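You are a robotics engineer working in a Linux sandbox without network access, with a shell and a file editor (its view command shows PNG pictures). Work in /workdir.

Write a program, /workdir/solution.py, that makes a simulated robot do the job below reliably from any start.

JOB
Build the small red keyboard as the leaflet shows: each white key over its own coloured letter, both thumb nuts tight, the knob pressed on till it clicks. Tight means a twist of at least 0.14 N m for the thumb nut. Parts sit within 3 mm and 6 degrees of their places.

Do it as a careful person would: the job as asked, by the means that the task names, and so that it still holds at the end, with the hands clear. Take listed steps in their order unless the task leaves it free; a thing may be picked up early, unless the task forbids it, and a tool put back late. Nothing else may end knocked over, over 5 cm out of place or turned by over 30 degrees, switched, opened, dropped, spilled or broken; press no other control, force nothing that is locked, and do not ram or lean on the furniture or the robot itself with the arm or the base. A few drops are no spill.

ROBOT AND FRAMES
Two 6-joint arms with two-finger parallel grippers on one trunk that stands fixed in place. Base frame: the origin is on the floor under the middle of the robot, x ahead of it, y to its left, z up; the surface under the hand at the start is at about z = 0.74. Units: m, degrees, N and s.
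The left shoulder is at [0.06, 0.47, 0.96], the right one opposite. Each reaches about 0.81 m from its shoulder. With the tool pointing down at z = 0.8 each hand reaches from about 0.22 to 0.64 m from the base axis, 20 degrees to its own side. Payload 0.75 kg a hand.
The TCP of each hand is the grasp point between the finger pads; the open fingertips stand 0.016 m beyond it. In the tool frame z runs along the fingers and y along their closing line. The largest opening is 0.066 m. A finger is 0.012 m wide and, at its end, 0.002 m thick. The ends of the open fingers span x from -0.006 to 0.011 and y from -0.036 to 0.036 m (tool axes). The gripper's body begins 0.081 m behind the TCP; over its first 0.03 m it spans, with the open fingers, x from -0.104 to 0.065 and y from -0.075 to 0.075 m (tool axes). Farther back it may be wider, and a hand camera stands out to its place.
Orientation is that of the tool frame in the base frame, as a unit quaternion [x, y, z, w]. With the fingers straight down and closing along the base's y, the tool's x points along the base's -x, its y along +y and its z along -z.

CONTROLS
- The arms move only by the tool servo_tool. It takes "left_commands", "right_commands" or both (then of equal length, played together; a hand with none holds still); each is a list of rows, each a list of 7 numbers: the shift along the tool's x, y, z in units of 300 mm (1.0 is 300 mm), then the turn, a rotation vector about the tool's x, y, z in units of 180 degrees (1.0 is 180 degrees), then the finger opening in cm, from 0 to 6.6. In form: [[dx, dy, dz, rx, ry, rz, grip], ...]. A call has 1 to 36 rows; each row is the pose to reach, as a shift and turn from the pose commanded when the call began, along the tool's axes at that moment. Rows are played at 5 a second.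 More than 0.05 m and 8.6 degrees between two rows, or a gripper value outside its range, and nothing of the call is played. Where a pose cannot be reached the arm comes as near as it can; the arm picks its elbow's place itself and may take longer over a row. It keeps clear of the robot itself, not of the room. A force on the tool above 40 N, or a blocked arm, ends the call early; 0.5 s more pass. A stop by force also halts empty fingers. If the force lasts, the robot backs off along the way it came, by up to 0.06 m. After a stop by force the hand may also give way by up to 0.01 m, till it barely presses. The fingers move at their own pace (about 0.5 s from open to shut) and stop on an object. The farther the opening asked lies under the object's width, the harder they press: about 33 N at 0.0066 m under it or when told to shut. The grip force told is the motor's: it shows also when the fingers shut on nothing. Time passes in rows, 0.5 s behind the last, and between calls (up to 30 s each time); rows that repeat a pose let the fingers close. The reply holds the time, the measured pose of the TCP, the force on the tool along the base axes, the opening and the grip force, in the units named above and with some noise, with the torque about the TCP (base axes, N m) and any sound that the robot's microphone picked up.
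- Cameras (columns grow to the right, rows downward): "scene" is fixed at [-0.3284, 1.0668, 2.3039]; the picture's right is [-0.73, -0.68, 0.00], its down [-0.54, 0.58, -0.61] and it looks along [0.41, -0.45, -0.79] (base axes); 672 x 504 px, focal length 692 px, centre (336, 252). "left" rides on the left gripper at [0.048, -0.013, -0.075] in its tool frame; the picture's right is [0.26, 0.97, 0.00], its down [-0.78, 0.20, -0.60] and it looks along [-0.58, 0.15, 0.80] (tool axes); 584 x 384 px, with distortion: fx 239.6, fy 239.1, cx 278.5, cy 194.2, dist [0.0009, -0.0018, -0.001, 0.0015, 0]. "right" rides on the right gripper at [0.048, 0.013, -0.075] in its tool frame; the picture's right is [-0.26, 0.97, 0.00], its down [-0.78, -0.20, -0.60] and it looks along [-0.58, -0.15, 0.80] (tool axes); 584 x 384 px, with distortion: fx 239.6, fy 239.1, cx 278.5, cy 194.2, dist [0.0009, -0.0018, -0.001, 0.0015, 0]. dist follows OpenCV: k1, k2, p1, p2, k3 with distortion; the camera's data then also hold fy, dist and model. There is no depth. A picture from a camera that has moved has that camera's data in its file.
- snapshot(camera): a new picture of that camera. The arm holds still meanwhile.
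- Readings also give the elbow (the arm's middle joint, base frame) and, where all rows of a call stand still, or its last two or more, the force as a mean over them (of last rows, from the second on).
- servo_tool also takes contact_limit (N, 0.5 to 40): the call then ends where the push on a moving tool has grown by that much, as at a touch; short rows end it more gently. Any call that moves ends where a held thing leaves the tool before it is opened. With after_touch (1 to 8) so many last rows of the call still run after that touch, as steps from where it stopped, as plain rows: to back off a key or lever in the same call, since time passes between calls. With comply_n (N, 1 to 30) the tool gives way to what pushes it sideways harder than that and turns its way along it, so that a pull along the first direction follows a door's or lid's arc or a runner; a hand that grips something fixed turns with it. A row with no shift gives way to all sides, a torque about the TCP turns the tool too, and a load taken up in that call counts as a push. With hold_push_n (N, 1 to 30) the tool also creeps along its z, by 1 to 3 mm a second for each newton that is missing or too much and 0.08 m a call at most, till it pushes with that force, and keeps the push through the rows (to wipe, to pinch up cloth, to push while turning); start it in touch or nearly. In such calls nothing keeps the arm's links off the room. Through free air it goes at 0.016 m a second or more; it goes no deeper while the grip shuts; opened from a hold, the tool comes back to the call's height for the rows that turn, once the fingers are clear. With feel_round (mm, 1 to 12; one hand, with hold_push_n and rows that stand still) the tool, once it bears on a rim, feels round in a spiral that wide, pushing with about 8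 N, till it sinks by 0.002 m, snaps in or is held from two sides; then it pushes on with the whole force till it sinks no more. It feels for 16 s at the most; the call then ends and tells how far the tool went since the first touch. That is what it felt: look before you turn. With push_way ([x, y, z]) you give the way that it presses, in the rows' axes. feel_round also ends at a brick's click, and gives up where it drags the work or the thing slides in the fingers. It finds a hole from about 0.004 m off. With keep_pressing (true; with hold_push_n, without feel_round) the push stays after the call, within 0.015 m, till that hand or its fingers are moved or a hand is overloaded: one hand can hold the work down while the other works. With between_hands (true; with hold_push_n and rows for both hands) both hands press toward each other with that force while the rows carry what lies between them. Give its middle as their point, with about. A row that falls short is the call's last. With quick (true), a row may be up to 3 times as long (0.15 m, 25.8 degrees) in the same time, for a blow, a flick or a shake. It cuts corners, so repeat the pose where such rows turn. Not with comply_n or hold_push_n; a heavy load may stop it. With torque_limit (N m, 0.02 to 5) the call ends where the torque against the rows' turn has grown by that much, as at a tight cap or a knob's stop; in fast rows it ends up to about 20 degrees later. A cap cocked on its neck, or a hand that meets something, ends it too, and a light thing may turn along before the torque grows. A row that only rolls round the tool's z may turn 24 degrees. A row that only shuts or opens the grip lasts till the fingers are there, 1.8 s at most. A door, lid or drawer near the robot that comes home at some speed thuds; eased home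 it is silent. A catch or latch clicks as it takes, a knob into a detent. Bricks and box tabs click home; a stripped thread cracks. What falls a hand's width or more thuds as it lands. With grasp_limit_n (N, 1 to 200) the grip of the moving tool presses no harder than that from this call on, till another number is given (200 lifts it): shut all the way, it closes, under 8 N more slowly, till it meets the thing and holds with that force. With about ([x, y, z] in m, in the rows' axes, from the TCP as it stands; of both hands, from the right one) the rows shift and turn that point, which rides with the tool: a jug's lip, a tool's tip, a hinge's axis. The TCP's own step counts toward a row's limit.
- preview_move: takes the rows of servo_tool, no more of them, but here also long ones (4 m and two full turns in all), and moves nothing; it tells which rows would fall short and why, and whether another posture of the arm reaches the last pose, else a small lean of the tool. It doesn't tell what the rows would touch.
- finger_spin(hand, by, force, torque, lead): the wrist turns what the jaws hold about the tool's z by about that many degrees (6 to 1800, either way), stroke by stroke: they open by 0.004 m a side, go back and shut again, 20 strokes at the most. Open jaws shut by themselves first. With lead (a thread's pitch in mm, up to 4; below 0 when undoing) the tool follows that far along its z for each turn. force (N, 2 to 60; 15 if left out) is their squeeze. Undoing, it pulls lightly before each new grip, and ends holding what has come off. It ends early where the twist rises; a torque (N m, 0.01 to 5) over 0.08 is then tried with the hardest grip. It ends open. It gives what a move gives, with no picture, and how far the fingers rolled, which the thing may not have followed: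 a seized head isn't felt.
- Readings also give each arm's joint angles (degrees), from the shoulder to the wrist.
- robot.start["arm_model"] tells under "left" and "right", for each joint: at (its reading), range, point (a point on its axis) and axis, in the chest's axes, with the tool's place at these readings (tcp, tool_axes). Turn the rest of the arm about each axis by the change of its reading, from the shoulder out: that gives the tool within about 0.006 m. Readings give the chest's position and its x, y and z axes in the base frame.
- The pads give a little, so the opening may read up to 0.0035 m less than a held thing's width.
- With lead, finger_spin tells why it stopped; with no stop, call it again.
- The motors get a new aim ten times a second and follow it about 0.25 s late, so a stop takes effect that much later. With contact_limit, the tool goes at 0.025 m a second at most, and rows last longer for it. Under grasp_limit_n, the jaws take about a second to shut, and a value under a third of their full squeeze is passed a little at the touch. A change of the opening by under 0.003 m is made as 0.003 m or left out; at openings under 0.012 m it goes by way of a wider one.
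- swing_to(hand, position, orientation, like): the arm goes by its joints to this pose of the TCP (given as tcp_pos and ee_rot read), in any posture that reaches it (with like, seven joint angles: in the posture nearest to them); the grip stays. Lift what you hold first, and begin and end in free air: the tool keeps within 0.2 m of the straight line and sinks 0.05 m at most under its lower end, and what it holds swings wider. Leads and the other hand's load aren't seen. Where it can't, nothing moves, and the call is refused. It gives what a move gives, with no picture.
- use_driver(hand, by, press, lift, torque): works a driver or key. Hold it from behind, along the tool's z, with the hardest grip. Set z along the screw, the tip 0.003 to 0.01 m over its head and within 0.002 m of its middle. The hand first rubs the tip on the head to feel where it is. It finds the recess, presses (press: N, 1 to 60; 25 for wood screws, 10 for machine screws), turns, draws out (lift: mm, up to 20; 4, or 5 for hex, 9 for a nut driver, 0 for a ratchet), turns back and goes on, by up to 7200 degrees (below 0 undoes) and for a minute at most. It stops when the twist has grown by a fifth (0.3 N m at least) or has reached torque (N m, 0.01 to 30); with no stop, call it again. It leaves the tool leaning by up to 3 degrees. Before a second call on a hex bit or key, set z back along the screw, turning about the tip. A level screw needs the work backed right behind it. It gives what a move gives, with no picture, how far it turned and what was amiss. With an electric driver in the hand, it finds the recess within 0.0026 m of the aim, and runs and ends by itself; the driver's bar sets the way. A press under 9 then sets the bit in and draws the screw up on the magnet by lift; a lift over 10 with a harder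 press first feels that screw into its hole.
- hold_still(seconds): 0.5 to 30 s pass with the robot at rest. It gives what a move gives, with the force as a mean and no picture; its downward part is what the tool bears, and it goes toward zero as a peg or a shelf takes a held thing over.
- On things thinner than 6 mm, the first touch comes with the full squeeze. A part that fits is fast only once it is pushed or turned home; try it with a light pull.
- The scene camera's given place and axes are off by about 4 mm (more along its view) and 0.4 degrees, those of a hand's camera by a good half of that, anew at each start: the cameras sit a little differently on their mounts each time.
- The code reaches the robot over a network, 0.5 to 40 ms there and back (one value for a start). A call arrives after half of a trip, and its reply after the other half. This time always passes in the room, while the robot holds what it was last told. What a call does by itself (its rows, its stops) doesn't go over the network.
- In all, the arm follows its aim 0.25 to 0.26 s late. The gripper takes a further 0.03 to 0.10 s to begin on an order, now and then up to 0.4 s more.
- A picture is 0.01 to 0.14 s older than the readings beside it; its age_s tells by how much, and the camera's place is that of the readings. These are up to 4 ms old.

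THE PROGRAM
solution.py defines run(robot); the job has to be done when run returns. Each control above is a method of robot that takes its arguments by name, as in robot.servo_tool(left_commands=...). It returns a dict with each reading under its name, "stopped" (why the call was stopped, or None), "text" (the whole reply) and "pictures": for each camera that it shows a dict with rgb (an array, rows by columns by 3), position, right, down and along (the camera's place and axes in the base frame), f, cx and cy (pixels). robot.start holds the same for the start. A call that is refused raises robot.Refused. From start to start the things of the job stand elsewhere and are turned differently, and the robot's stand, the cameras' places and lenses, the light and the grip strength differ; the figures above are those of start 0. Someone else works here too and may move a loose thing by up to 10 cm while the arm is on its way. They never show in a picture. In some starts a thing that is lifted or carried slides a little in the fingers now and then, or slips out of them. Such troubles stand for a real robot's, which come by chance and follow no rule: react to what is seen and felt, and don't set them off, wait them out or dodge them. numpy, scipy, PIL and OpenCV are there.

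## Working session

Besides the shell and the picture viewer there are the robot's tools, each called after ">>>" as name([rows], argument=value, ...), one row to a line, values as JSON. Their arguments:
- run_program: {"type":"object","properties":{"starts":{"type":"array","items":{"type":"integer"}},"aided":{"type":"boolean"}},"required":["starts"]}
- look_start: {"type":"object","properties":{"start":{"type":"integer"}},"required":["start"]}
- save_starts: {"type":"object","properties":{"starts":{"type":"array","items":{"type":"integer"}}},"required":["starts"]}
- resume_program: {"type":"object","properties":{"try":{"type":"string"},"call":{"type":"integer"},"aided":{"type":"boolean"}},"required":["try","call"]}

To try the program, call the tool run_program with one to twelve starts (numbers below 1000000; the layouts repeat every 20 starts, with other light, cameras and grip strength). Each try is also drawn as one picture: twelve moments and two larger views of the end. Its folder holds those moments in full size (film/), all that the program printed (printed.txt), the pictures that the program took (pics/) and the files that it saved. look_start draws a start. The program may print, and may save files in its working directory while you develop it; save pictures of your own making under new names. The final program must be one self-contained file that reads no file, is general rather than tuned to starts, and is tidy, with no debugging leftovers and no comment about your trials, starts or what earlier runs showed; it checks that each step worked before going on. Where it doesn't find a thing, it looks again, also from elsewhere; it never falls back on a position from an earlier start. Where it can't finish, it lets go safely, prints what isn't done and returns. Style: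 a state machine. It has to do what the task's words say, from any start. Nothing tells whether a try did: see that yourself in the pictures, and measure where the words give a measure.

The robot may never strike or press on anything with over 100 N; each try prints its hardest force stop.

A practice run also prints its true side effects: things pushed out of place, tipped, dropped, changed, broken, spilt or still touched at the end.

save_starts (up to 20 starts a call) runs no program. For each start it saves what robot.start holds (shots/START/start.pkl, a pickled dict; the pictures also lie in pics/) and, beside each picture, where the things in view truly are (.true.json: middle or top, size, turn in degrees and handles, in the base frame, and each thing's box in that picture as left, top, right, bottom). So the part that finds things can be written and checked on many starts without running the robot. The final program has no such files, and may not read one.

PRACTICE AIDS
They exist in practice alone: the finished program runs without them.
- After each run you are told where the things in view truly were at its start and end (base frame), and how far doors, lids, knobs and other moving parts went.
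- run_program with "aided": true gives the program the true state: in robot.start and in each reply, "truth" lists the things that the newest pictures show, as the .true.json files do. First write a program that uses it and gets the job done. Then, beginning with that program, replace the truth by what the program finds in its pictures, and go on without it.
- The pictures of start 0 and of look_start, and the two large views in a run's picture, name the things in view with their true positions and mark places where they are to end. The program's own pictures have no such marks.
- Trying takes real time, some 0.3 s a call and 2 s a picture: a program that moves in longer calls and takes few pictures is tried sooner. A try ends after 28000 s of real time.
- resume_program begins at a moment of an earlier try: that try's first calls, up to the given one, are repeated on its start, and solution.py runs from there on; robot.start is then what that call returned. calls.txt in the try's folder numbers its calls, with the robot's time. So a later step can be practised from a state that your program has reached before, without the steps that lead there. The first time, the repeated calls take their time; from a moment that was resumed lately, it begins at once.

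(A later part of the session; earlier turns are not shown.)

```bash
cd /workdir && cat src/80_builder.py
```

```text
# ---------------------------------------------------------------------------
# The job, as a state machine: each state is a method that gives the next one.
# ---------------------------------------------------------------------------

class Step:
    """A part's seat in the case's frame and the holes that lead it there.

    At `over` the seat the holes are just clear of their pins; the fingertips have to stay `tips` over it.
    """

    def __init__(self, name, kind, seat, holes, over, tips=0.0):
        self.name, self.kind, self.seat, self.holes, self.over, self.tips = name, kind, seat, holes, over, tips


STEPS = (
    [Step(f'white key {note}', note, shift(x, -20, BED), [(sum(TAILS[note]) / 2, 56.5, 0), (0, -35.5, 0)], 22.5, 22)
     for note, x in WHITE_PLACES.items()]
    + [Step(f'black key {number}', 'black', shift(x, 5, BED), [(0, 31.5, 0), (0, -26.5, 0)], 22.5, 22.5)
       for number, x in enumerate(BLACK_PLACES, 1)]
    + [Step('rail', 'rail', shift(0, PIN_ROW, DECK) @ turn(Z, 90), [(0, STUD_SPAN, 0), (0, -STUD_SPAN, 0)], 26, 13)]
    + [Step(f'{side} thumb nut', 'nut', shift(x, PIN_ROW, DECK + 14), [(0, 0, 0)], 11.3)
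       for side, x in (('left', -STUD_SPAN), ('right', STUD_SPAN))]
    + [Step('knob', 'knob', shift(*SHAFT, 39.5), [(0, 0, 0)], 11.3)])

PADS = shift(z=12)
ON_PINS = stiffness([0.2, 0.3, 4], [3, 0.4, 0.25])
WOUND_BACK, STROKE, THREAD, ROUND_NUT, TIGHT, TOO_TIGHT = 125.0, 285.0, 5.0, 40.0, 0.17, 0.45
ENTRY, SLOT_AIMS = 8.0, ((-1.0, 0.4), (-0.4, 0.8), (-1.4, 0.2), (0.3, 0.4))
TROUBLES_PER_STEP, SEARCHES = 14, 6


class Builder:
    def __init__(self, robot):
        self.robot, self.bench, self.steps = robot, Bench(robot), list(STEPS)
        self.part = self.plan = self.origin = self.focus = self.yaw = self.picture = None
        self.failed, self.troubles, self.misses, self.searches = [], 0, 0, 0
        self.resume = self.calibrate

    def run(self):
        state = self.calibrate
        while state:
            try:
                state = state()
            except (Trouble, self.robot.Refused) as trouble:
                self.troubles += 1
                print(f'{state.__name__}: {trouble}')
                state = self.recover if self.troubles < TROUBLES_PER_STEP + 4 else None
        print('Not done: ' + ', '.join(step.name for step in self.steps) if self.steps else 'The keyboard is built.')

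    @property
    def step(self):
        return self.steps[0]

    # Getting to know the bench

    def calibrate(self):
        bench = self.bench
        if not bench.sightings:
            bench.sight_case(bench.left.look())
        for arm in bench.arms:
            for picture in bench.tour(arm, CASE_VIEWS[arm.side]):
                bench.sight_case(picture)
            if sum(sighting.picture.arm is arm for sighting in bench.sightings) < 2:
                raise Trouble(f'the {arm.side} camera does not make out the case')
        self.resume = self.survey
        return self.survey

    def survey(self):
        bench = self.bench
        areas = bench.side_areas(0)
        bench.sight_keys(areas)
        bench.take_stock(areas)
        bench.find_boards(areas)
        bench.look_closer(areas)
        self.resume = self.draw_near
        return self.draw_near

    def draw_near(self):
        """Pull the case by its front lip if the left arm cannot get over its far stud."""
        bench, arm = self.bench, self.bench.left
        far_stud = shift(STUD_SPAN, PIN_ROW, 100) @ DOWN
        pull = next((pull for pull in range(44) if arm.chain.spare_reach(bench.case.pose @ shift(y=-pull) @ far_stud) > 22), 44)
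        self.resume = self.choose
        if pull:
            lip = bench.case.pose @ shift(0, -93.35, BED + 1.5) @ turn(Z, 180) @ DOWN @ shift(*-TIP)
            arm.opening = 24
            bench.travel(arm, shift(z=30) @ lip)
            arm.settle(shift(z=8) @ lip, [TIP], 1)
            arm.move(lip, pace=3, learn=0)
            arm.grip(0)
            arm.move(shift(*-pull * bench.case.pose[:3, 1]) @ lip, pace=3, learn=0)
            arm.relax()
            arm.grip(20)
            bench.find_case_again()
        return self.choose

    def search(self):
        """Look for missing parts: near where one was last, then everywhere, and again from other sides."""
        bench = self.bench
        if self.searches == SEARCHES:
            print(f'{self.step.name}: not found')
            return self.finish
        yaw = (0, 60, -60)[self.searches // 2]
        if self.searches % 2 == 0 and self.focus is not None:
            areas = [bench.area_round(self.focus, yaw)]
        else:
            areas = bench.side_areas(yaw)
            bench.find_boards(areas)
            areas.append(bench.area_round(bench.case.middle, yaw))
        self.searches += 1
        for area in areas:
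            bench.revise(*area)
        bench.look_closer([(pictures, centre + up * Z, span) for pictures, centre, span in areas for up in (0, 27, 42)])
        return self.choose

    # Fetching a part

    def plan_for(self, part):
        return Planner(self.bench, part, self.step.seat, self.failed).best()

    def from_seat(self):
        """From the part's middle to where that is to be."""
        return self.part.middle - apply(self.bench.case.pose @ self.step.seat, self.part.body.centre)

    def choose(self):
        """Take the next part; one that lies on the case comes before others of its kind."""
        if not self.steps or self.troubles >= TROUBLES_PER_STEP:
            return self.finish
        parts = [thing for thing in self.bench.loose if thing.kind == self.step.kind]
        parts = list(filter(self.bench.on_case, parts)) or parts
        for self.part in sorted(parts, key=lambda part: (part is not self.part, -part.middle[1])):
            if np.linalg.norm(self.from_seat() * (1, 1, 0.4 if self.step.kind == 'nut' else 1)) < 4:
                return self.find_nut if self.step.kind == 'nut' else self.check
            self.plan = self.plan_for(self.part)
            if self.plan:
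                return self.inspect
        if not parts:
            return self.search
        print(f'{self.step.name}: no way to grip it')
        return self.forget_part()

    def forget_part(self):
        self.focus, self.resume = self.part.middle, self.choose
        self.bench.things.remove(self.part)
        return self.search

    def inspect(self):
        """Look at the part from near by, and plan anew from what is seen."""
        bench, part = self.bench, self.part
        pictures, found = bench.examine(self.plan.arm, part, 175)
        if found.score < BELIEVABLE:
            bench.doubted.append(part)
            return self.forget_part()
        part.pose = found.pose
        for other in bench.loose:
            if other is not part and np.linalg.norm(other.middle - part.middle) < 90:
                found = best_reading(pictures, other, bench.scene(other), bench.ground, False)
                other.pose = found.pose if found.score > 0.5 else other.pose
        self.plan = self.plan_for(part)
        return self.pick if self.plan else self.choose

    def pick(self):
        bench, part, arm, grasp = self.bench, self.part, self.plan.arm, self.plan.grasp
        part.pose = part.pose @ self.plan.symmetry
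        tips = apply(part.pose @ grasp.tool, TIP)
        clear = Relief(bench.case.middle, bench.scene()).highest(tips, grasp.opening / 2 + 12) - tips[2] + 5
        arm.opening = grasp.opening
        bench.travel(arm, shift(z=max(clear + 12, HOVER)) @ part.pose @ grasp.tool)
        found = fit_part([arm.look()], part.kind, part.pose, bench.scene(part), stiffness([3, 3, 1], [0.7, 0.7, 1.5]))
        if found.score < 0.3:
            bench.rise(arm)
            self.failed.append(grasp)
            return self.forget_part()
        part.pose = found.pose
        goal = part.pose @ grasp.tool
        self.failed.append(grasp)
        arm.settle(shift(z=clear) @ goal, [TIP], 0.7)
        arm.move(goal, pace=3, learn=0.8)
        if arm.tool[2, 3] > goal[2, 3] + 1.5:
            arm.move(goal, pace=1, learn=0)
        if arm.tool[2, 3] > goal[2, 3] + 3:
            raise Trouble('the fingers do not get down beside the part')
        self.close_on_part(arm, grasp)
        self.failed.pop()
        self.origin, self.misses, self.searches = part.pose, 0, 0
        arm.move(shift(z=clear + 5) @ arm.tool, pace=6)
        return self.carry_on()

    def close_on_part(self, arm, grasp):
        arm.grip(0, grasp_limit_n=200)
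        if not -4 < arm.gap - grasp.width < 7:
            raise Trouble('the fingers have not closed on the part')
        arm.load, arm.held = self.part, inverse(grasp.tool)
        arm.held[[0, 2], 3] = (inverse(arm.tool) @ self.part.pose)[[0, 2], 3]

    def carry_on(self):
        return self.align if self.plan.rest is None else self.hand_over if self.plan.onward else self.set_down

    def see_load(self, arm):
        """Find from a new picture how the part sits in the fingers; tells whether it could be made out."""
        picture, part = arm.look(), arm.load
        self.picture, leeway = picture, stiffness([3, 0.7, 3], [2, 1 if part.kind == 'knob' else 4, 1.2])

        def fitted(along=0.0, deeper=0.0, pitch=0.0):
            in_pads = shift(along, 0, deeper) @ turn(Y, pitch) @ inverse(PADS) @ arm.held
            return fit([picture], part.body, picture.tool @ PADS @ in_pads, carried(leeway, in_pads), self.bench.scene(part), 20)

        found = fitted()
        if found.score < 0.68:
            slid = [fitted(*slide) for slide in product((-8, 0, 8), (0, 6), range(-40, 41, 10))]
            found = max([found] + slid, key=lambda other: other.score * min(1, other.extent / 25) + 0.05 * (other is found))
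        if found.score > 0.5:
            arm.held, part.pose = inverse(picture.tool) @ found.pose, found.pose
        return found.score > 0.5

    def let_go(self, arm, slack):
        arm.load = None
        arm.grip(arm.gap + 2 * slack)

    def hand_over(self):
        """Hold the part out in the air, and take it by its top with the other hand."""
        bench, part, onward = self.bench, self.part, self.plan.onward
        giver, taker, grasp = self.plan.arm, onward.arm, onward.grasp
        bench.travel(giver, self.plan.rest @ self.plan.grasp.tool)
        self.see_load(giver)
        taker.opening = grasp.opening
        taker.move(part.pose @ grasp.tool @ shift(z=-BACK_OFF))
        found = fit([taker.look()], part.body, part.pose, stiffness(4, 2), [(finger_body(giver.gap), giver.tool)], 20)
        if found.score < 0.4:
            raise Trouble('the part is not to be seen in the other hand')
        taker.move(found.pose @ grasp.tool @ shift(z=-25), pace=6)
        taker.move(found.pose @ grasp.tool, pace=3, learn=0)
        part.pose = found.pose
        self.close_on_part(taker, grasp)
        self.plan, self.origin, self.misses = onward, onward.rest, 0
        self.let_go(giver, 7)
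        bench.get_clear(giver)
        return self.set_down

    def set_down(self):
        """Lay the held part down, with the fingertips clear of the ground."""
        bench, arm, part, rest = self.bench, self.plan.arm, self.part, self.plan.rest
        planned = rest @ self.plan.grasp.tool
        bench.travel(arm, bench.raised(arm, planned, HOVER + 10))
        self.see_load(arm)
        goal = rest @ inverse(arm.held) if arm.reaches(rest @ inverse(arm.held)) else planned
        lowest = apply(goal, np.vstack([apply(arm.held, part.body.corners), TIP + 2 * Z]))[:, 2].min()
        goal = shift(z=apply(rest, part.body.corners)[:, 2].min() - lowest + 0.3) @ goal
        arm.move(bench.raised(arm, goal, 25), pace=8)
        with suppress(Stopped):
            arm.move(goal, pace=3, learn=0)
        self.let_go(arm, (self.plan.grasp.opening - self.plan.grasp.width) / 2)
        part.pose, self.troubles = rest, self.troubles + 1
        arm.move(bench.raised(arm, arm.tool, part.top - apply(arm.tool, TIP)[2] + 8), pace=5)
        return self.choose

    # Building a part in

    def goal(self, height):
        """The tool's pose that holds the part so far over its seat; each try aims a little otherwise at a narrow slot."""
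        arm = self.bench.left
        aim = SLOT_AIMS[self.misses] if self.step.kind == 'black' and height > ENTRY else (0, 0)
        T = self.bench.case.pose @ shift(*aim, height) @ self.step.seat
        if self.step.kind in ROUND:
            T = T @ turn(Z, self.yaw)
        return T @ inverse(arm.held)

    def align(self):
        """Bring the held part to rest just over its pins."""
        bench, arm, step = self.bench, self.bench.left, self.step
        if step.kind in ROUND:
            self.yaw = 0.0
            T = self.goal(step.over)
            self.yaw = wrapped(heading(arm.rolled(T, WOUND_BACK if step.kind == 'nut' else 55)[:3, 0]) - heading(T[:3, 0]))
        bench.travel(arm, self.goal(step.over + 14))
        if not self.see_load(arm) or degrees_between(arm.held[:3, 2], -Z) > (7 if step.kind in ROUND else 12):
            raise Trouble('the part does not sit in the fingers as it should')
        if not bench.follow_case(self.picture):
            bench.find_case_again()
            raise Trouble('the case was not where it had been')
        arm.settle(self.goal(step.over), apply(arm.held, step.holes), 0.45)
        return {'nut': self.thread, 'knob': self.press}.get(step.kind, self.insert)

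    def off_seat(self, height=0.0):
        """How far the worst of the part's holes is beside and above a place over its seat."""
        seat = self.bench.case.pose @ shift(z=height) @ self.step.seat
        off = apply(self.part.pose, self.step.holes) - apply(seat, self.step.holes)
        return np.linalg.norm(off[:, :2], axis=1).max(), off[:, 2].max()

    def seen_on_pins(self, height, within):
        return self.see_load(self.bench.left) and max(self.off_seat(height)) < within

    def withdraw(self):
        arm = self.bench.left
        arm.move(self.bench.raised(arm, arm.tool, 25), pace=6)
        return self.check

    def insert(self):
        arm = self.bench.left
        height = max(1.0, self.step.tips - apply(inverse(arm.held), TIP)[2])
        arm.move(self.goal(self.step.over - ENTRY), pace=1.6, learn=0)
        if self.off_seat(self.step.over - ENTRY)[1] > 2.5:
            raise Trouble('the part has not found its way in')
        arm.move(self.goal(height), pace=1.6, learn=0)
        if not self.seen_on_pins(height, 3.5):
            raise Trouble('the part has not gone onto its pins')
        self.let_go(arm, 3)
        self.part.pose = self.bench.case.pose @ self.step.seat
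        return self.withdraw

    def seen_in_seat(self, within):
        """Look at a slant whether the part sits on its pins, at most so far over its seat."""
        bench, arm, part = self.bench, self.bench.left, self.part
        arm.opening = FULLY_OPEN
        for yaw in (-60, 50, -90) if part.kind in NOTES + ('black',) else (0, 50, -50):
            picture = bench.look_at(arm, apply(bench.case.pose @ self.step.seat, part.body.centre), yaw, -15, 170)
            bench.follow_case(picture)
            found = fit([picture], part.body, bench.case.pose @ self.step.seat, ON_PINS, bench.scene(part), 14)
            part.pose = found.pose
            if found.score > 0.55 and self.off_seat()[0] < 3 and -3 < self.off_seat()[1] < within:
                return True
        self.troubles += 1
        print(f'{self.step.name}: not seen in its seat')
        return False

    def check(self):
        if not self.seen_in_seat(2.5 if self.step.kind in ROUND else 4.2):
            return self.forget_part()
        self.part.seat = self.steps.pop(0).seat
        self.bench.place_case(self.bench.case.pose)
        self.failed, self.troubles, self.searches, self.resume = [], 0, 0, self.choose
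        return self.choose

    def press(self):
        """Push the knob onto its shaft till it clicks."""
        arm = self.bench.left
        arm.move(self.goal(6.5), pace=1, learn=0)
        clicked = any(self.off_seat()[0] < 4 and arm.push(force) for force in (10, 16, 22))
        arm.relax()
        self.see_load(arm)
        if self.off_seat()[0] > 4 or (not clicked and self.off_seat()[1] > 1.5):
            raise Trouble('the knob has not clicked')
        self.let_go(arm, 6)
        return self.withdraw

    # The thumb nuts

    def round_nut(self, roll, deeper=0.0):
        """The tool's pose round the nut on its stud, with the nut so far from the tool's axis toward the pads' middle."""
        nut = self.bench.case.pose @ self.step.seat
        return self.bench.left.rolled(nut @ shift(z=6) @ DOWN @ shift(*-TIP), roll) @ shift(x=-deeper)

    def get_round_nut(self, roll, deeper):
        """Wind the open fingers to a reading of the last joint and centre them on the nut, clear of the rail."""
        arm, goal = self.bench.left, self.round_nut(roll, deeper)
        for _ in range(3):
            if arm.tool[2, 3] < goal[2, 3] - 3:
                arm.nudge(shift(z=goal[2, 3] - arm.tool[2, 3]) @ arm.tool)
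        arm.roll_to(roll)
        for within in (1.7, 2.6, 2.9, 3.2, 3.5, 3.8):
            if np.linalg.norm(apply(arm.tool, TIP) - apply(goal, TIP)) < within:
                return
            arm.nudge(goal)
        raise Trouble('the fingers do not come to rest round the nut')

    def stroke(self, start, deeper, degrees, pace, torque):
        """Grip the nut with the last joint at start, turn it and let go; tells whether the twist rose by so much."""
        arm = self.bench.left
        self.get_round_nut(start, deeper)
        arm.grip(0)
        stopped = arm.gap > 17 and not arm.roll(degrees, pace, torque_limit=torque)
        if arm.gap < 17:
            raise Trouble('the nut is not between the fingers')
        arm.grip(ROUND_NUT)
        return stopped

    def thread(self):
        """Set the nut on its stud and give it the first turn, in which it finds the thread."""
        arm = self.bench.left
        arm.move(self.goal(THREAD - 1), pace=1, learn=0)
        arm.roll(STROKE, 8.2, torque_limit=0.1)
        if not self.seen_on_pins(THREAD - 0.5, 2.4):
            arm.roll_to(WOUND_BACK)
            raise Trouble('the nut has not found its thread')
        arm.load, self.part.seat, self.resume = None, self.step.seat, self.find_nut
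        arm.grip(ROUND_NUT)
        return self.run_down

    def find_nut(self):
        """Look whether the nut is on its stud, and bring the open fingers round it again."""
        arm = self.bench.left
        self.bench.find_case_again()
        if not self.seen_in_seat(THREAD + 3):
            return self.forget_part()
        self.part.seat, self.resume = self.step.seat, self.find_nut
        goal, arm.opening = self.round_nut(WOUND_BACK), ROUND_NUT
        self.bench.travel(arm, shift(z=30) @ goal)
        arm.settle(shift(z=17) @ goal, [TIP], 0.8)
        arm.move(goal, pace=3, learn=0)
        return self.run_down

    def run_down(self):
        """Spin the nut down its stud till the twist rises."""
        if not any(self.stroke(WOUND_BACK, 0, STROKE, 8.2, 0.07) for _ in range(11)):
            raise Trouble('the nut does not come to a stop')
        return self.tighten

    def tighten(self):
        """Turn the nut in short strokes till the pads slip, and try its twist.

        The hand springs back after a stop, so a plain stroke comes last.
        """
        self.bench.follow_case(self.bench.left.look())
        for start in (-110, -70, -30, 10):
            self.stroke(start, 2.5, 15, 1.5, TOO_TIGHT)
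        if not any(self.stroke(start, 2.5, 24, 1.5, TIGHT) for start in (50, 85)):
            raise Trouble('the nut is not tight yet')
        self.stroke(120, 2.5, 12, 1.5, TOO_TIGHT)
        return self.withdraw

    # Ending

    def recover(self):
        """After a trouble: get clear, and go on with what is still in the hand or look what has become of it."""
        bench, giving_up = self.bench, self.troubles >= TROUBLES_PER_STEP
        for arm in sorted(bench.arms, key=lambda arm: arm.load is not None):
            lost = arm.load and arm.gap < EMPTY_GAP
            if lost or (not arm.load and arm.opening == 0):
                self.let_go(arm, 5)
            bench.get_clear(arm)
            if lost and np.linalg.norm(self.from_seat()[:2]) < 30:
                return self.find_nut if self.step.kind == 'nut' else self.check
            if lost:
                return self.forget_part()
            if arm.load:
                self.misses += 1
                if self.misses >= len(SLOT_AIMS) or giving_up:
                    self.plan.rest, self.plan.onward = self.origin, None
                return self.carry_on()
        return self.finish if giving_up else self.resume

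    def finish(self):
        for arm in self.bench.arms:
            self.bench.park(arm)


def run(robot):
    Builder(robot).run()
```

```bash
cd /workdir && cat src/50_arm.py src/55_calibration.py
```

```text
# ---------------------------------------------------------------------------
# The arms. Their joints read off by small constant angles, which pictures of
# the case reveal, and rest short of their aim by what friction holds back.
# ---------------------------------------------------------------------------

JOINTS = [0, 1, 3, 4, 5, 6]
DOWN = turn(Y, 180)
FRICTION = np.radians([0.25, 0.52, 0.38, 0.08, 0.1, 0.28])
RUN_UP = np.radians([0.7, -1.3, -0.9, -1.7, 2.2, 2.0])
EASING = (1, 1, 0.5, 0.25, 0.12, 0.06, 0.03, 0)
FULLY_OPEN, EMPTY_GAP, HOVER, BACK_OFF = 66.0, 5.0, 35.0, 55.0
TWIST_WEIGHT = np.r_[np.ones(3), np.full(3, 200.0 ** 2)]


class Trouble(Exception):
    """A step went otherwise than planned."""


class Stopped(Trouble):
    """An arm did not get to the end of a move."""


def read_pose(axes, position):
    return pose(Rotation.from_matrix(np.array(axes, float).T).as_matrix(), 1000 * np.array(position))


def camera_of(data):
    return read_pose([data['right'], data['down'], data['along']], data['position'])


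def finger_body(gap):
    """The fingers in the tool's frame, as the hand's camera sees them."""
    def ring(corners, z, side):
        return [(x, side * (gap / 2 + y), z) for x, y in corners[::side]]

    blade = [(-31, 8), (16, 6.5), (24.5, 34), (-31, 34)], -58, [(-3.5, 0.2), (10, 0.2), (10, 2.3), (-3.5, 2.3)], 16.3
    knuckle = [(0, 8), (24, 8), (24, 31), (0, 31)], -58, [(0, 8), (25, 8), (25, 31), (0, 31)], -41
    return Body([Piece(ring(*part[:2], side), ring(*part[2:], side), 'finger', edges=None)
                 for part, side in product((blade, knuckle), (1, -1))])


class Chain:
    """An arm's kinematics."""

    def __init__(self, start, side):
        model, chest = start['arm_model'][side], read_pose(start['chest axes'], start['chest position'])
        self.zero, self.limits = (np.radians(np.array(model[key])[JOINTS]) for key in ('at', 'range'))
        self.points = apply(chest, 1000 * np.array(model['point'])[JOINTS])
        self.axes = unit(np.array(model['axis'])[JOINTS]) @ chest[:3, :3].T
        self.tool = chest @ read_pose(model['tool_axes'], model['tcp'])
        shoulder, elbow, wrist = self.points[[1, 2, 4]]
        self.shoulder, self.wrist = shoulder, apply(inverse(self.tool), wrist)
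        self.span = np.linalg.norm(elbow - shoulder) + np.linalg.norm(wrist - elbow)

    def forward(self, joints):
        """The tool's pose and its Jacobian."""
        R, at, axes, points = np.eye(3), np.zeros(3), [], []
        for axis, point, angle in zip(self.axes, self.points, joints - self.zero):
            axes.append(R @ axis)
            points.append(R @ point + at)
            R = R @ rotation(axis * angle)
            at = points[-1] - R @ point
        T = pose(R, at) @ self.tool
        return T, np.vstack([np.cross(axes, T[:3, 3] - points).T, np.transpose(axes)])

    def at(self, joints):
        return self.forward(joints)[0]

    def spare_reach(self, T):
        return self.span - np.linalg.norm(T[..., :3, :] @ np.r_[self.wrist, 1] - self.shoulder, axis=-1)

    def solve(self, T, near=None):
        """The joints for a pose of the tool, or None."""
        if near is None:
            swing = heading(apply(T, self.wrist) - self.shoulder) - heading(self.points[4] - self.shoulder)
            near = np.radians([np.degrees(self.zero[0]) + wrapped(swing) * self.axes[0, 2], 30, 60, 0, 80, 0])
            here, J = self.forward(near)
            near[5] = np.radians(heading(here[:3, :3].T @ T[:3, 0])) * (J[3:, 5] @ here[:3, 2])
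            joints = self.solve(T, near)
            return None if joints is None else np.r_[joints[:5], np.radians(wrapped(np.degrees(joints[5])))]
        joints = np.array(near)
        for _ in range(25):
            here, J = self.forward(joints)
            miss = np.r_[T[:3, 3] - here[:3, 3], cv2.Rodrigues(T[:3, :3] @ here[:3, :3].T)[0].ravel()]
            step = np.linalg.solve(J.T @ (J * TWIST_WEIGHT[:, None]) + 1e-2 * np.eye(6), J.T @ (TWIST_WEIGHT * miss))
            joints += step * min(1, 0.4 / (np.abs(step).max() + 1e-12))
            if np.abs(step).max() < 1e-4:
                return joints if np.abs(miss[:3]).max() < 0.3 else None
        return None


class Arm:
    def __init__(self, robot, side):
        self.robot, self.side = robot, side
        self.chain = Chain(robot.start, side)
        self.offsets, self.opening = np.zeros(6), FULLY_OPEN
        self.load, self.held = None, np.eye(4)
        self.read(robot.start)
        self.aim = self.joints.copy()
        self.told_mount = inverse(self.chain.at(self.joints)) @ camera_of(robot.start['pictures'][side])
        self.mount = self.told_mount

    def read(self, reply):
        """Take in a reply; the joint angles are sharpened by the more finely given pose."""
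        self.reply = reply
        joints = np.radians(np.array(self.reading('joint angles'))[JOINTS])
        here, J = self.chain.forward(joints)
        told = pose(Rotation.from_quat(self.reading('ee_rot')).as_matrix(), 1000 * np.array(self.reading('tcp_pos')))
        miss = np.r_[told[:3, 3] - here[:3, 3], rotation_vector(told @ here.T)]
        weight = stiffness(0.12, 0.05)
        self.joints = joints + np.linalg.solve(J.T @ weight @ J + np.eye(6) / np.radians(0.04) ** 2, J.T @ weight @ miss)
        self.gap = 1000 * self.reading('finger_gap')
        if self.load:
            self.load.pose = self.tool @ self.held

    def reading(self, name):
        return self.reply[f'{self.side}_{name}']

    @property
    def tool(self):
        return self.chain.at(self.joints + self.offsets)

    def posture(self, T, spare=7.0):
        """Joint readings that put the tool at T, well away from limits and singular postures; or None."""
        joints = self.chain.solve(T) if self.chain.spare_reach(T) > spare else None
        if joints is None:
            return None
        joints = joints - self.offsets
        room = np.minimum(joints - self.chain.limits[:, 0], self.chain.limits[:, 1] - joints).min()
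        return joints if room > np.radians(2) and joints[4] > np.radians(15) else None

    def reaches(self, T):
        """Whether the tool gets to a pose from above."""
        return all(self.posture(shift(z=height) @ T, 5) is not None for height in (0, HOVER))

    def rolled(self, T, degrees):
        """The pose T, turned about the tool's z so that the last joint reads so much."""
        joints = self.chain.solve(T)
        if joints is None:
            raise Trouble('a pose is out of reach')
        return self.chain.at(np.r_[joints[:5], np.radians(degrees) + self.offsets[5]])

    def line(self, first, last, pace):
        """Joint readings along a straight line between two postures, pace mm apart."""
        ends = [self.chain.at(joints)[:3, 3] for joints in (first, last)]
        change = last - first
        swing = np.abs(change[[0, 3, 5]]).sum() + abs(change[[1, 2, 4]].sum())
        count = int(max(np.linalg.norm(ends[1] - ends[0]), np.degrees(swing) * 5) / pace) + 1
        path = []
        for share in np.arange(1, count) / count:
            joints = first + share * change
            straight = self.chain.solve(pose(self.chain.at(joints), ends[0] + share * (ends[1] - ends[0])), joints)
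            path.append(joints if straight is None else straight)
        return path + [last]

    def aims_for(self, path):
        """Aims that lead a path by each joint's friction, at most a row apart; and which joints move."""
        aims, before, lean = [self.aim], self.joints, np.zeros(6)
        for joints in path:
            moving = np.abs(joints - before) > np.radians(0.1)
            lean, before = np.where(moving, np.sign(joints - before), lean), np.where(moving, joints, before)
            distance, angle = apart(self.chain.at(aims[-1]), self.chain.at(joints + lean * FRICTION))
            aims += list(np.linspace(aims[-1], joints + lean * FRICTION, int(max(distance / 44, angle / 7.8)) + 2)[1:])
        return aims[1:], lean != 0

    def follow(self, path, learn=1.0, **options):
        """Play a path of joint readings; learn is the share of the final miss that later moves allow for."""
        aims, moved = self.aims_for(path)
        while aims:
            origin, rows = inverse(self.chain.at(self.aim)), []
            while aims and len(rows) < 19:
                self.aim = aims.pop(0)
                twist = to_twist(origin @ self.chain.at(self.aim))
                rows.append([*map(float, twist[:3] / 300), *map(float, twist[3:] / np.pi), self.opening / 10])
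            if not self.play(rows + rows[-1:], **options):
                raise Stopped(f'the {self.side} arm was stopped: {self.reply["stopped"] or "out of reach"}')
        self.aim = self.aim + learn * moved * (self.joints - path[-1])

    def play(self, rows, **options):
        """One servo call; tells whether it ran to its end."""
        self.read(self.robot.servo_tool(**{f'{self.side}_commands': rows}, **options))
        short = self.reply['stopped'] or any('out of reach' in key for key in self.reply)
        self.aim = self.joints if short else self.aim
        if self.load and self.gap < EMPTY_GAP:
            raise Trouble('the part has slipped from the fingers')
        return not short

    def joints_for(self, T):
        joints = self.posture(T, spare=2.0)
        if joints is None:
            raise Trouble('a pose is out of reach')
        return joints

    def move(self, *poses, pace=32.0, learn=1.0, **options):
        path = [self.joints]
        for T in poses:
            path += self.line(path[-1], self.joints_for(T), pace)
        self.follow(path[1:], learn, **options)

    def off(self, T, guides):
        """How far sideways the worst of some points of the tool's frame is from where T has it."""
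        return np.linalg.norm((apply(self.tool, guides) - apply(T, guides))[:, :2], axis=1).max()

    def settle(self, T, guides, tolerance):
        """Ease down to a pose, always the same way, until the joints' scatter leaves the guides within tolerance."""
        joints = self.joints_for(T)
        for attempt in range(14):
            self.follow([joints + share * RUN_UP for share in EASING], learn=0.4 + 0.4 / (1 + attempt))
            if self.off(T, guides) < tolerance * (1 + attempt / 10) and abs(self.tool[2, 3] - T[2, 3]) < 1.5:
                return
        raise Trouble('the hand does not come to rest where it should')

    def relax(self):
        """Aim at where the joints are, so that they do not creep on when the arm is shaken."""
        self.follow([self.joints], learn=0)

    def nudge(self, T):
        self.move(T, pace=1.5, learn=0.4)
        self.relax()

    def roll(self, degrees, step, **options):
        """Turn the last joint alone, clockwise seen from above; tells whether it went all the way."""
        turns = np.linspace(0, degrees, int(abs(degrees) / step) + 2)[1:]
        rows = [[0.0] * 5 + [float(angle / 180), self.opening / 10] for angle in turns]
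        self.aim = self.aim - np.radians(degrees) * np.eye(6)[5]
        return self.play(rows + rows[-1:], **options)

    def roll_to(self, degrees):
        if abs(np.degrees(self.joints[5]) - degrees) > 5:
            self.roll(np.degrees(self.joints[5]) - degrees, 23)

    def push(self, force):
        """Press along the tool's z; tells whether something snapped in."""
        self.play([[0.0] * 6 + [self.opening / 10]] * 15, hold_push_n=force)
        self.aim = self.joints
        return any(sound in str(self.reply.get('heard')) for sound in ('snap', 'click'))

    def grip(self, opening, **options):
        self.opening = float(np.clip(opening, 0, FULLY_OPEN))
        self.play([[0.0] * 6 + [self.opening / 10]] * 3, **options)

    def look(self):
        self.read(self.robot.hold_still(seconds=0.5))
        picture = Picture(self.robot.snapshot(camera=self.side)['pictures'][self.side], np.eye(4))
        picture.arm, picture.joints, picture.fingers = self, self.joints, finger_body(self.gap)
        return self.placed(picture)

    def placed(self, picture):
        """Give a picture the place that the present calibration puts it at."""
        picture.tool = self.chain.at(picture.joints + self.offsets)
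        picture.camera, picture.hidden = picture.tool @ self.mount, [(picture.fingers, picture.tool)]
        return picture

    def viewpoint(self, target, yaw, tilt, distance):
        """The tool's pose that shows a point in the part of the picture that the fingers leave free."""
        R = turn(Z, yaw) @ turn(Y, tilt) @ DOWN
        return shift(*target) @ R @ shift(*-apply(self.mount, distance * unit(np.array([0, -0.3, 1]))))


class Sighting:
    """A thing's pose as one picture shows it."""

    def __init__(self, picture, thing, found):
        self.picture, self.thing, self.seen = picture, thing, inverse(picture.camera) @ found.pose
        floor = stiffness(0.15, 0.12) if thing.kind == 'case' else stiffness([0.4, 0.4, 1], 0.5)
        self.information = np.linalg.inv(np.linalg.inv(found.information + stiffness(50, 20)) + np.linalg.inv(floor))
        self.root, self.misfit = np.linalg.cholesky(self.information).T, 0.0


def calibrate(arms, sightings):
    """Fit the arms' joint offsets, their cameras' seats and the sighted things' poses; gives the sightings that agree."""
    usual = np.tile(np.r_[np.radians([1.5, 0.5, 0.7, 3, 3, 4]), [2.0] * 3, np.radians([0.25] * 3)], len(arms))
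    groups = {}
    for sighting in sightings:
        groups.setdefault(sighting.thing, []).append(sighting)
    origins = {thing: levelled(thing.pose) if thing.kind in ('case', 'board') else thing.pose for thing in groups}
    priors = {thing: stiffness([200, 200, 0.5], [0.05, 0.05, 60]) if thing.kind in ('case', 'board')
              else stiffness(50, 20) for thing in groups}

    def misfits(x):
        for arm, own in zip(arms, x.reshape(-1, 12)):
            arm.offsets, arm.mount = own[:6], arm.told_mount @ from_twist(own[6:])
        for picture in {sighting.picture for sighting in sightings}:
            picture.arm.placed(picture)
        rows = [x / usual]
        for thing, group in groups.items():
            twists = [to_twist(inverse(origins[thing]) @ one.picture.camera @ one.seen) for one in group]
            mean = np.linalg.solve(priors[thing] + sum(one.information for one in group),
                                   sum(one.information @ twist for one, twist in zip(group, twists)))
            thing.pose = origins[thing] @ from_twist(mean)
            rows.append(np.sqrt(priors[thing]) @ mean)
            for one, twist in zip(group, twists):
                rows.append(one.root @ (twist - mean))
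                one.misfit = np.linalg.norm(rows[-1])
        return np.concatenate(rows)

    known = np.ravel([np.r_[arm.offsets, to_twist(inverse(arm.told_mount) @ arm.mount)] for arm in arms])
    misfits(least_squares(misfits, known, x_scale=usual, loss='soft_l1', f_scale=2, ftol=1e-4, max_nfev=50).x)
    worst = max(sighting.misfit for sighting in sightings)
    if worst > 7 and len(sightings) > 3:
        return calibrate(arms, [sighting for sighting in sightings if sighting.misfit < max(7, 0.7 * worst)])
    return sightings
```

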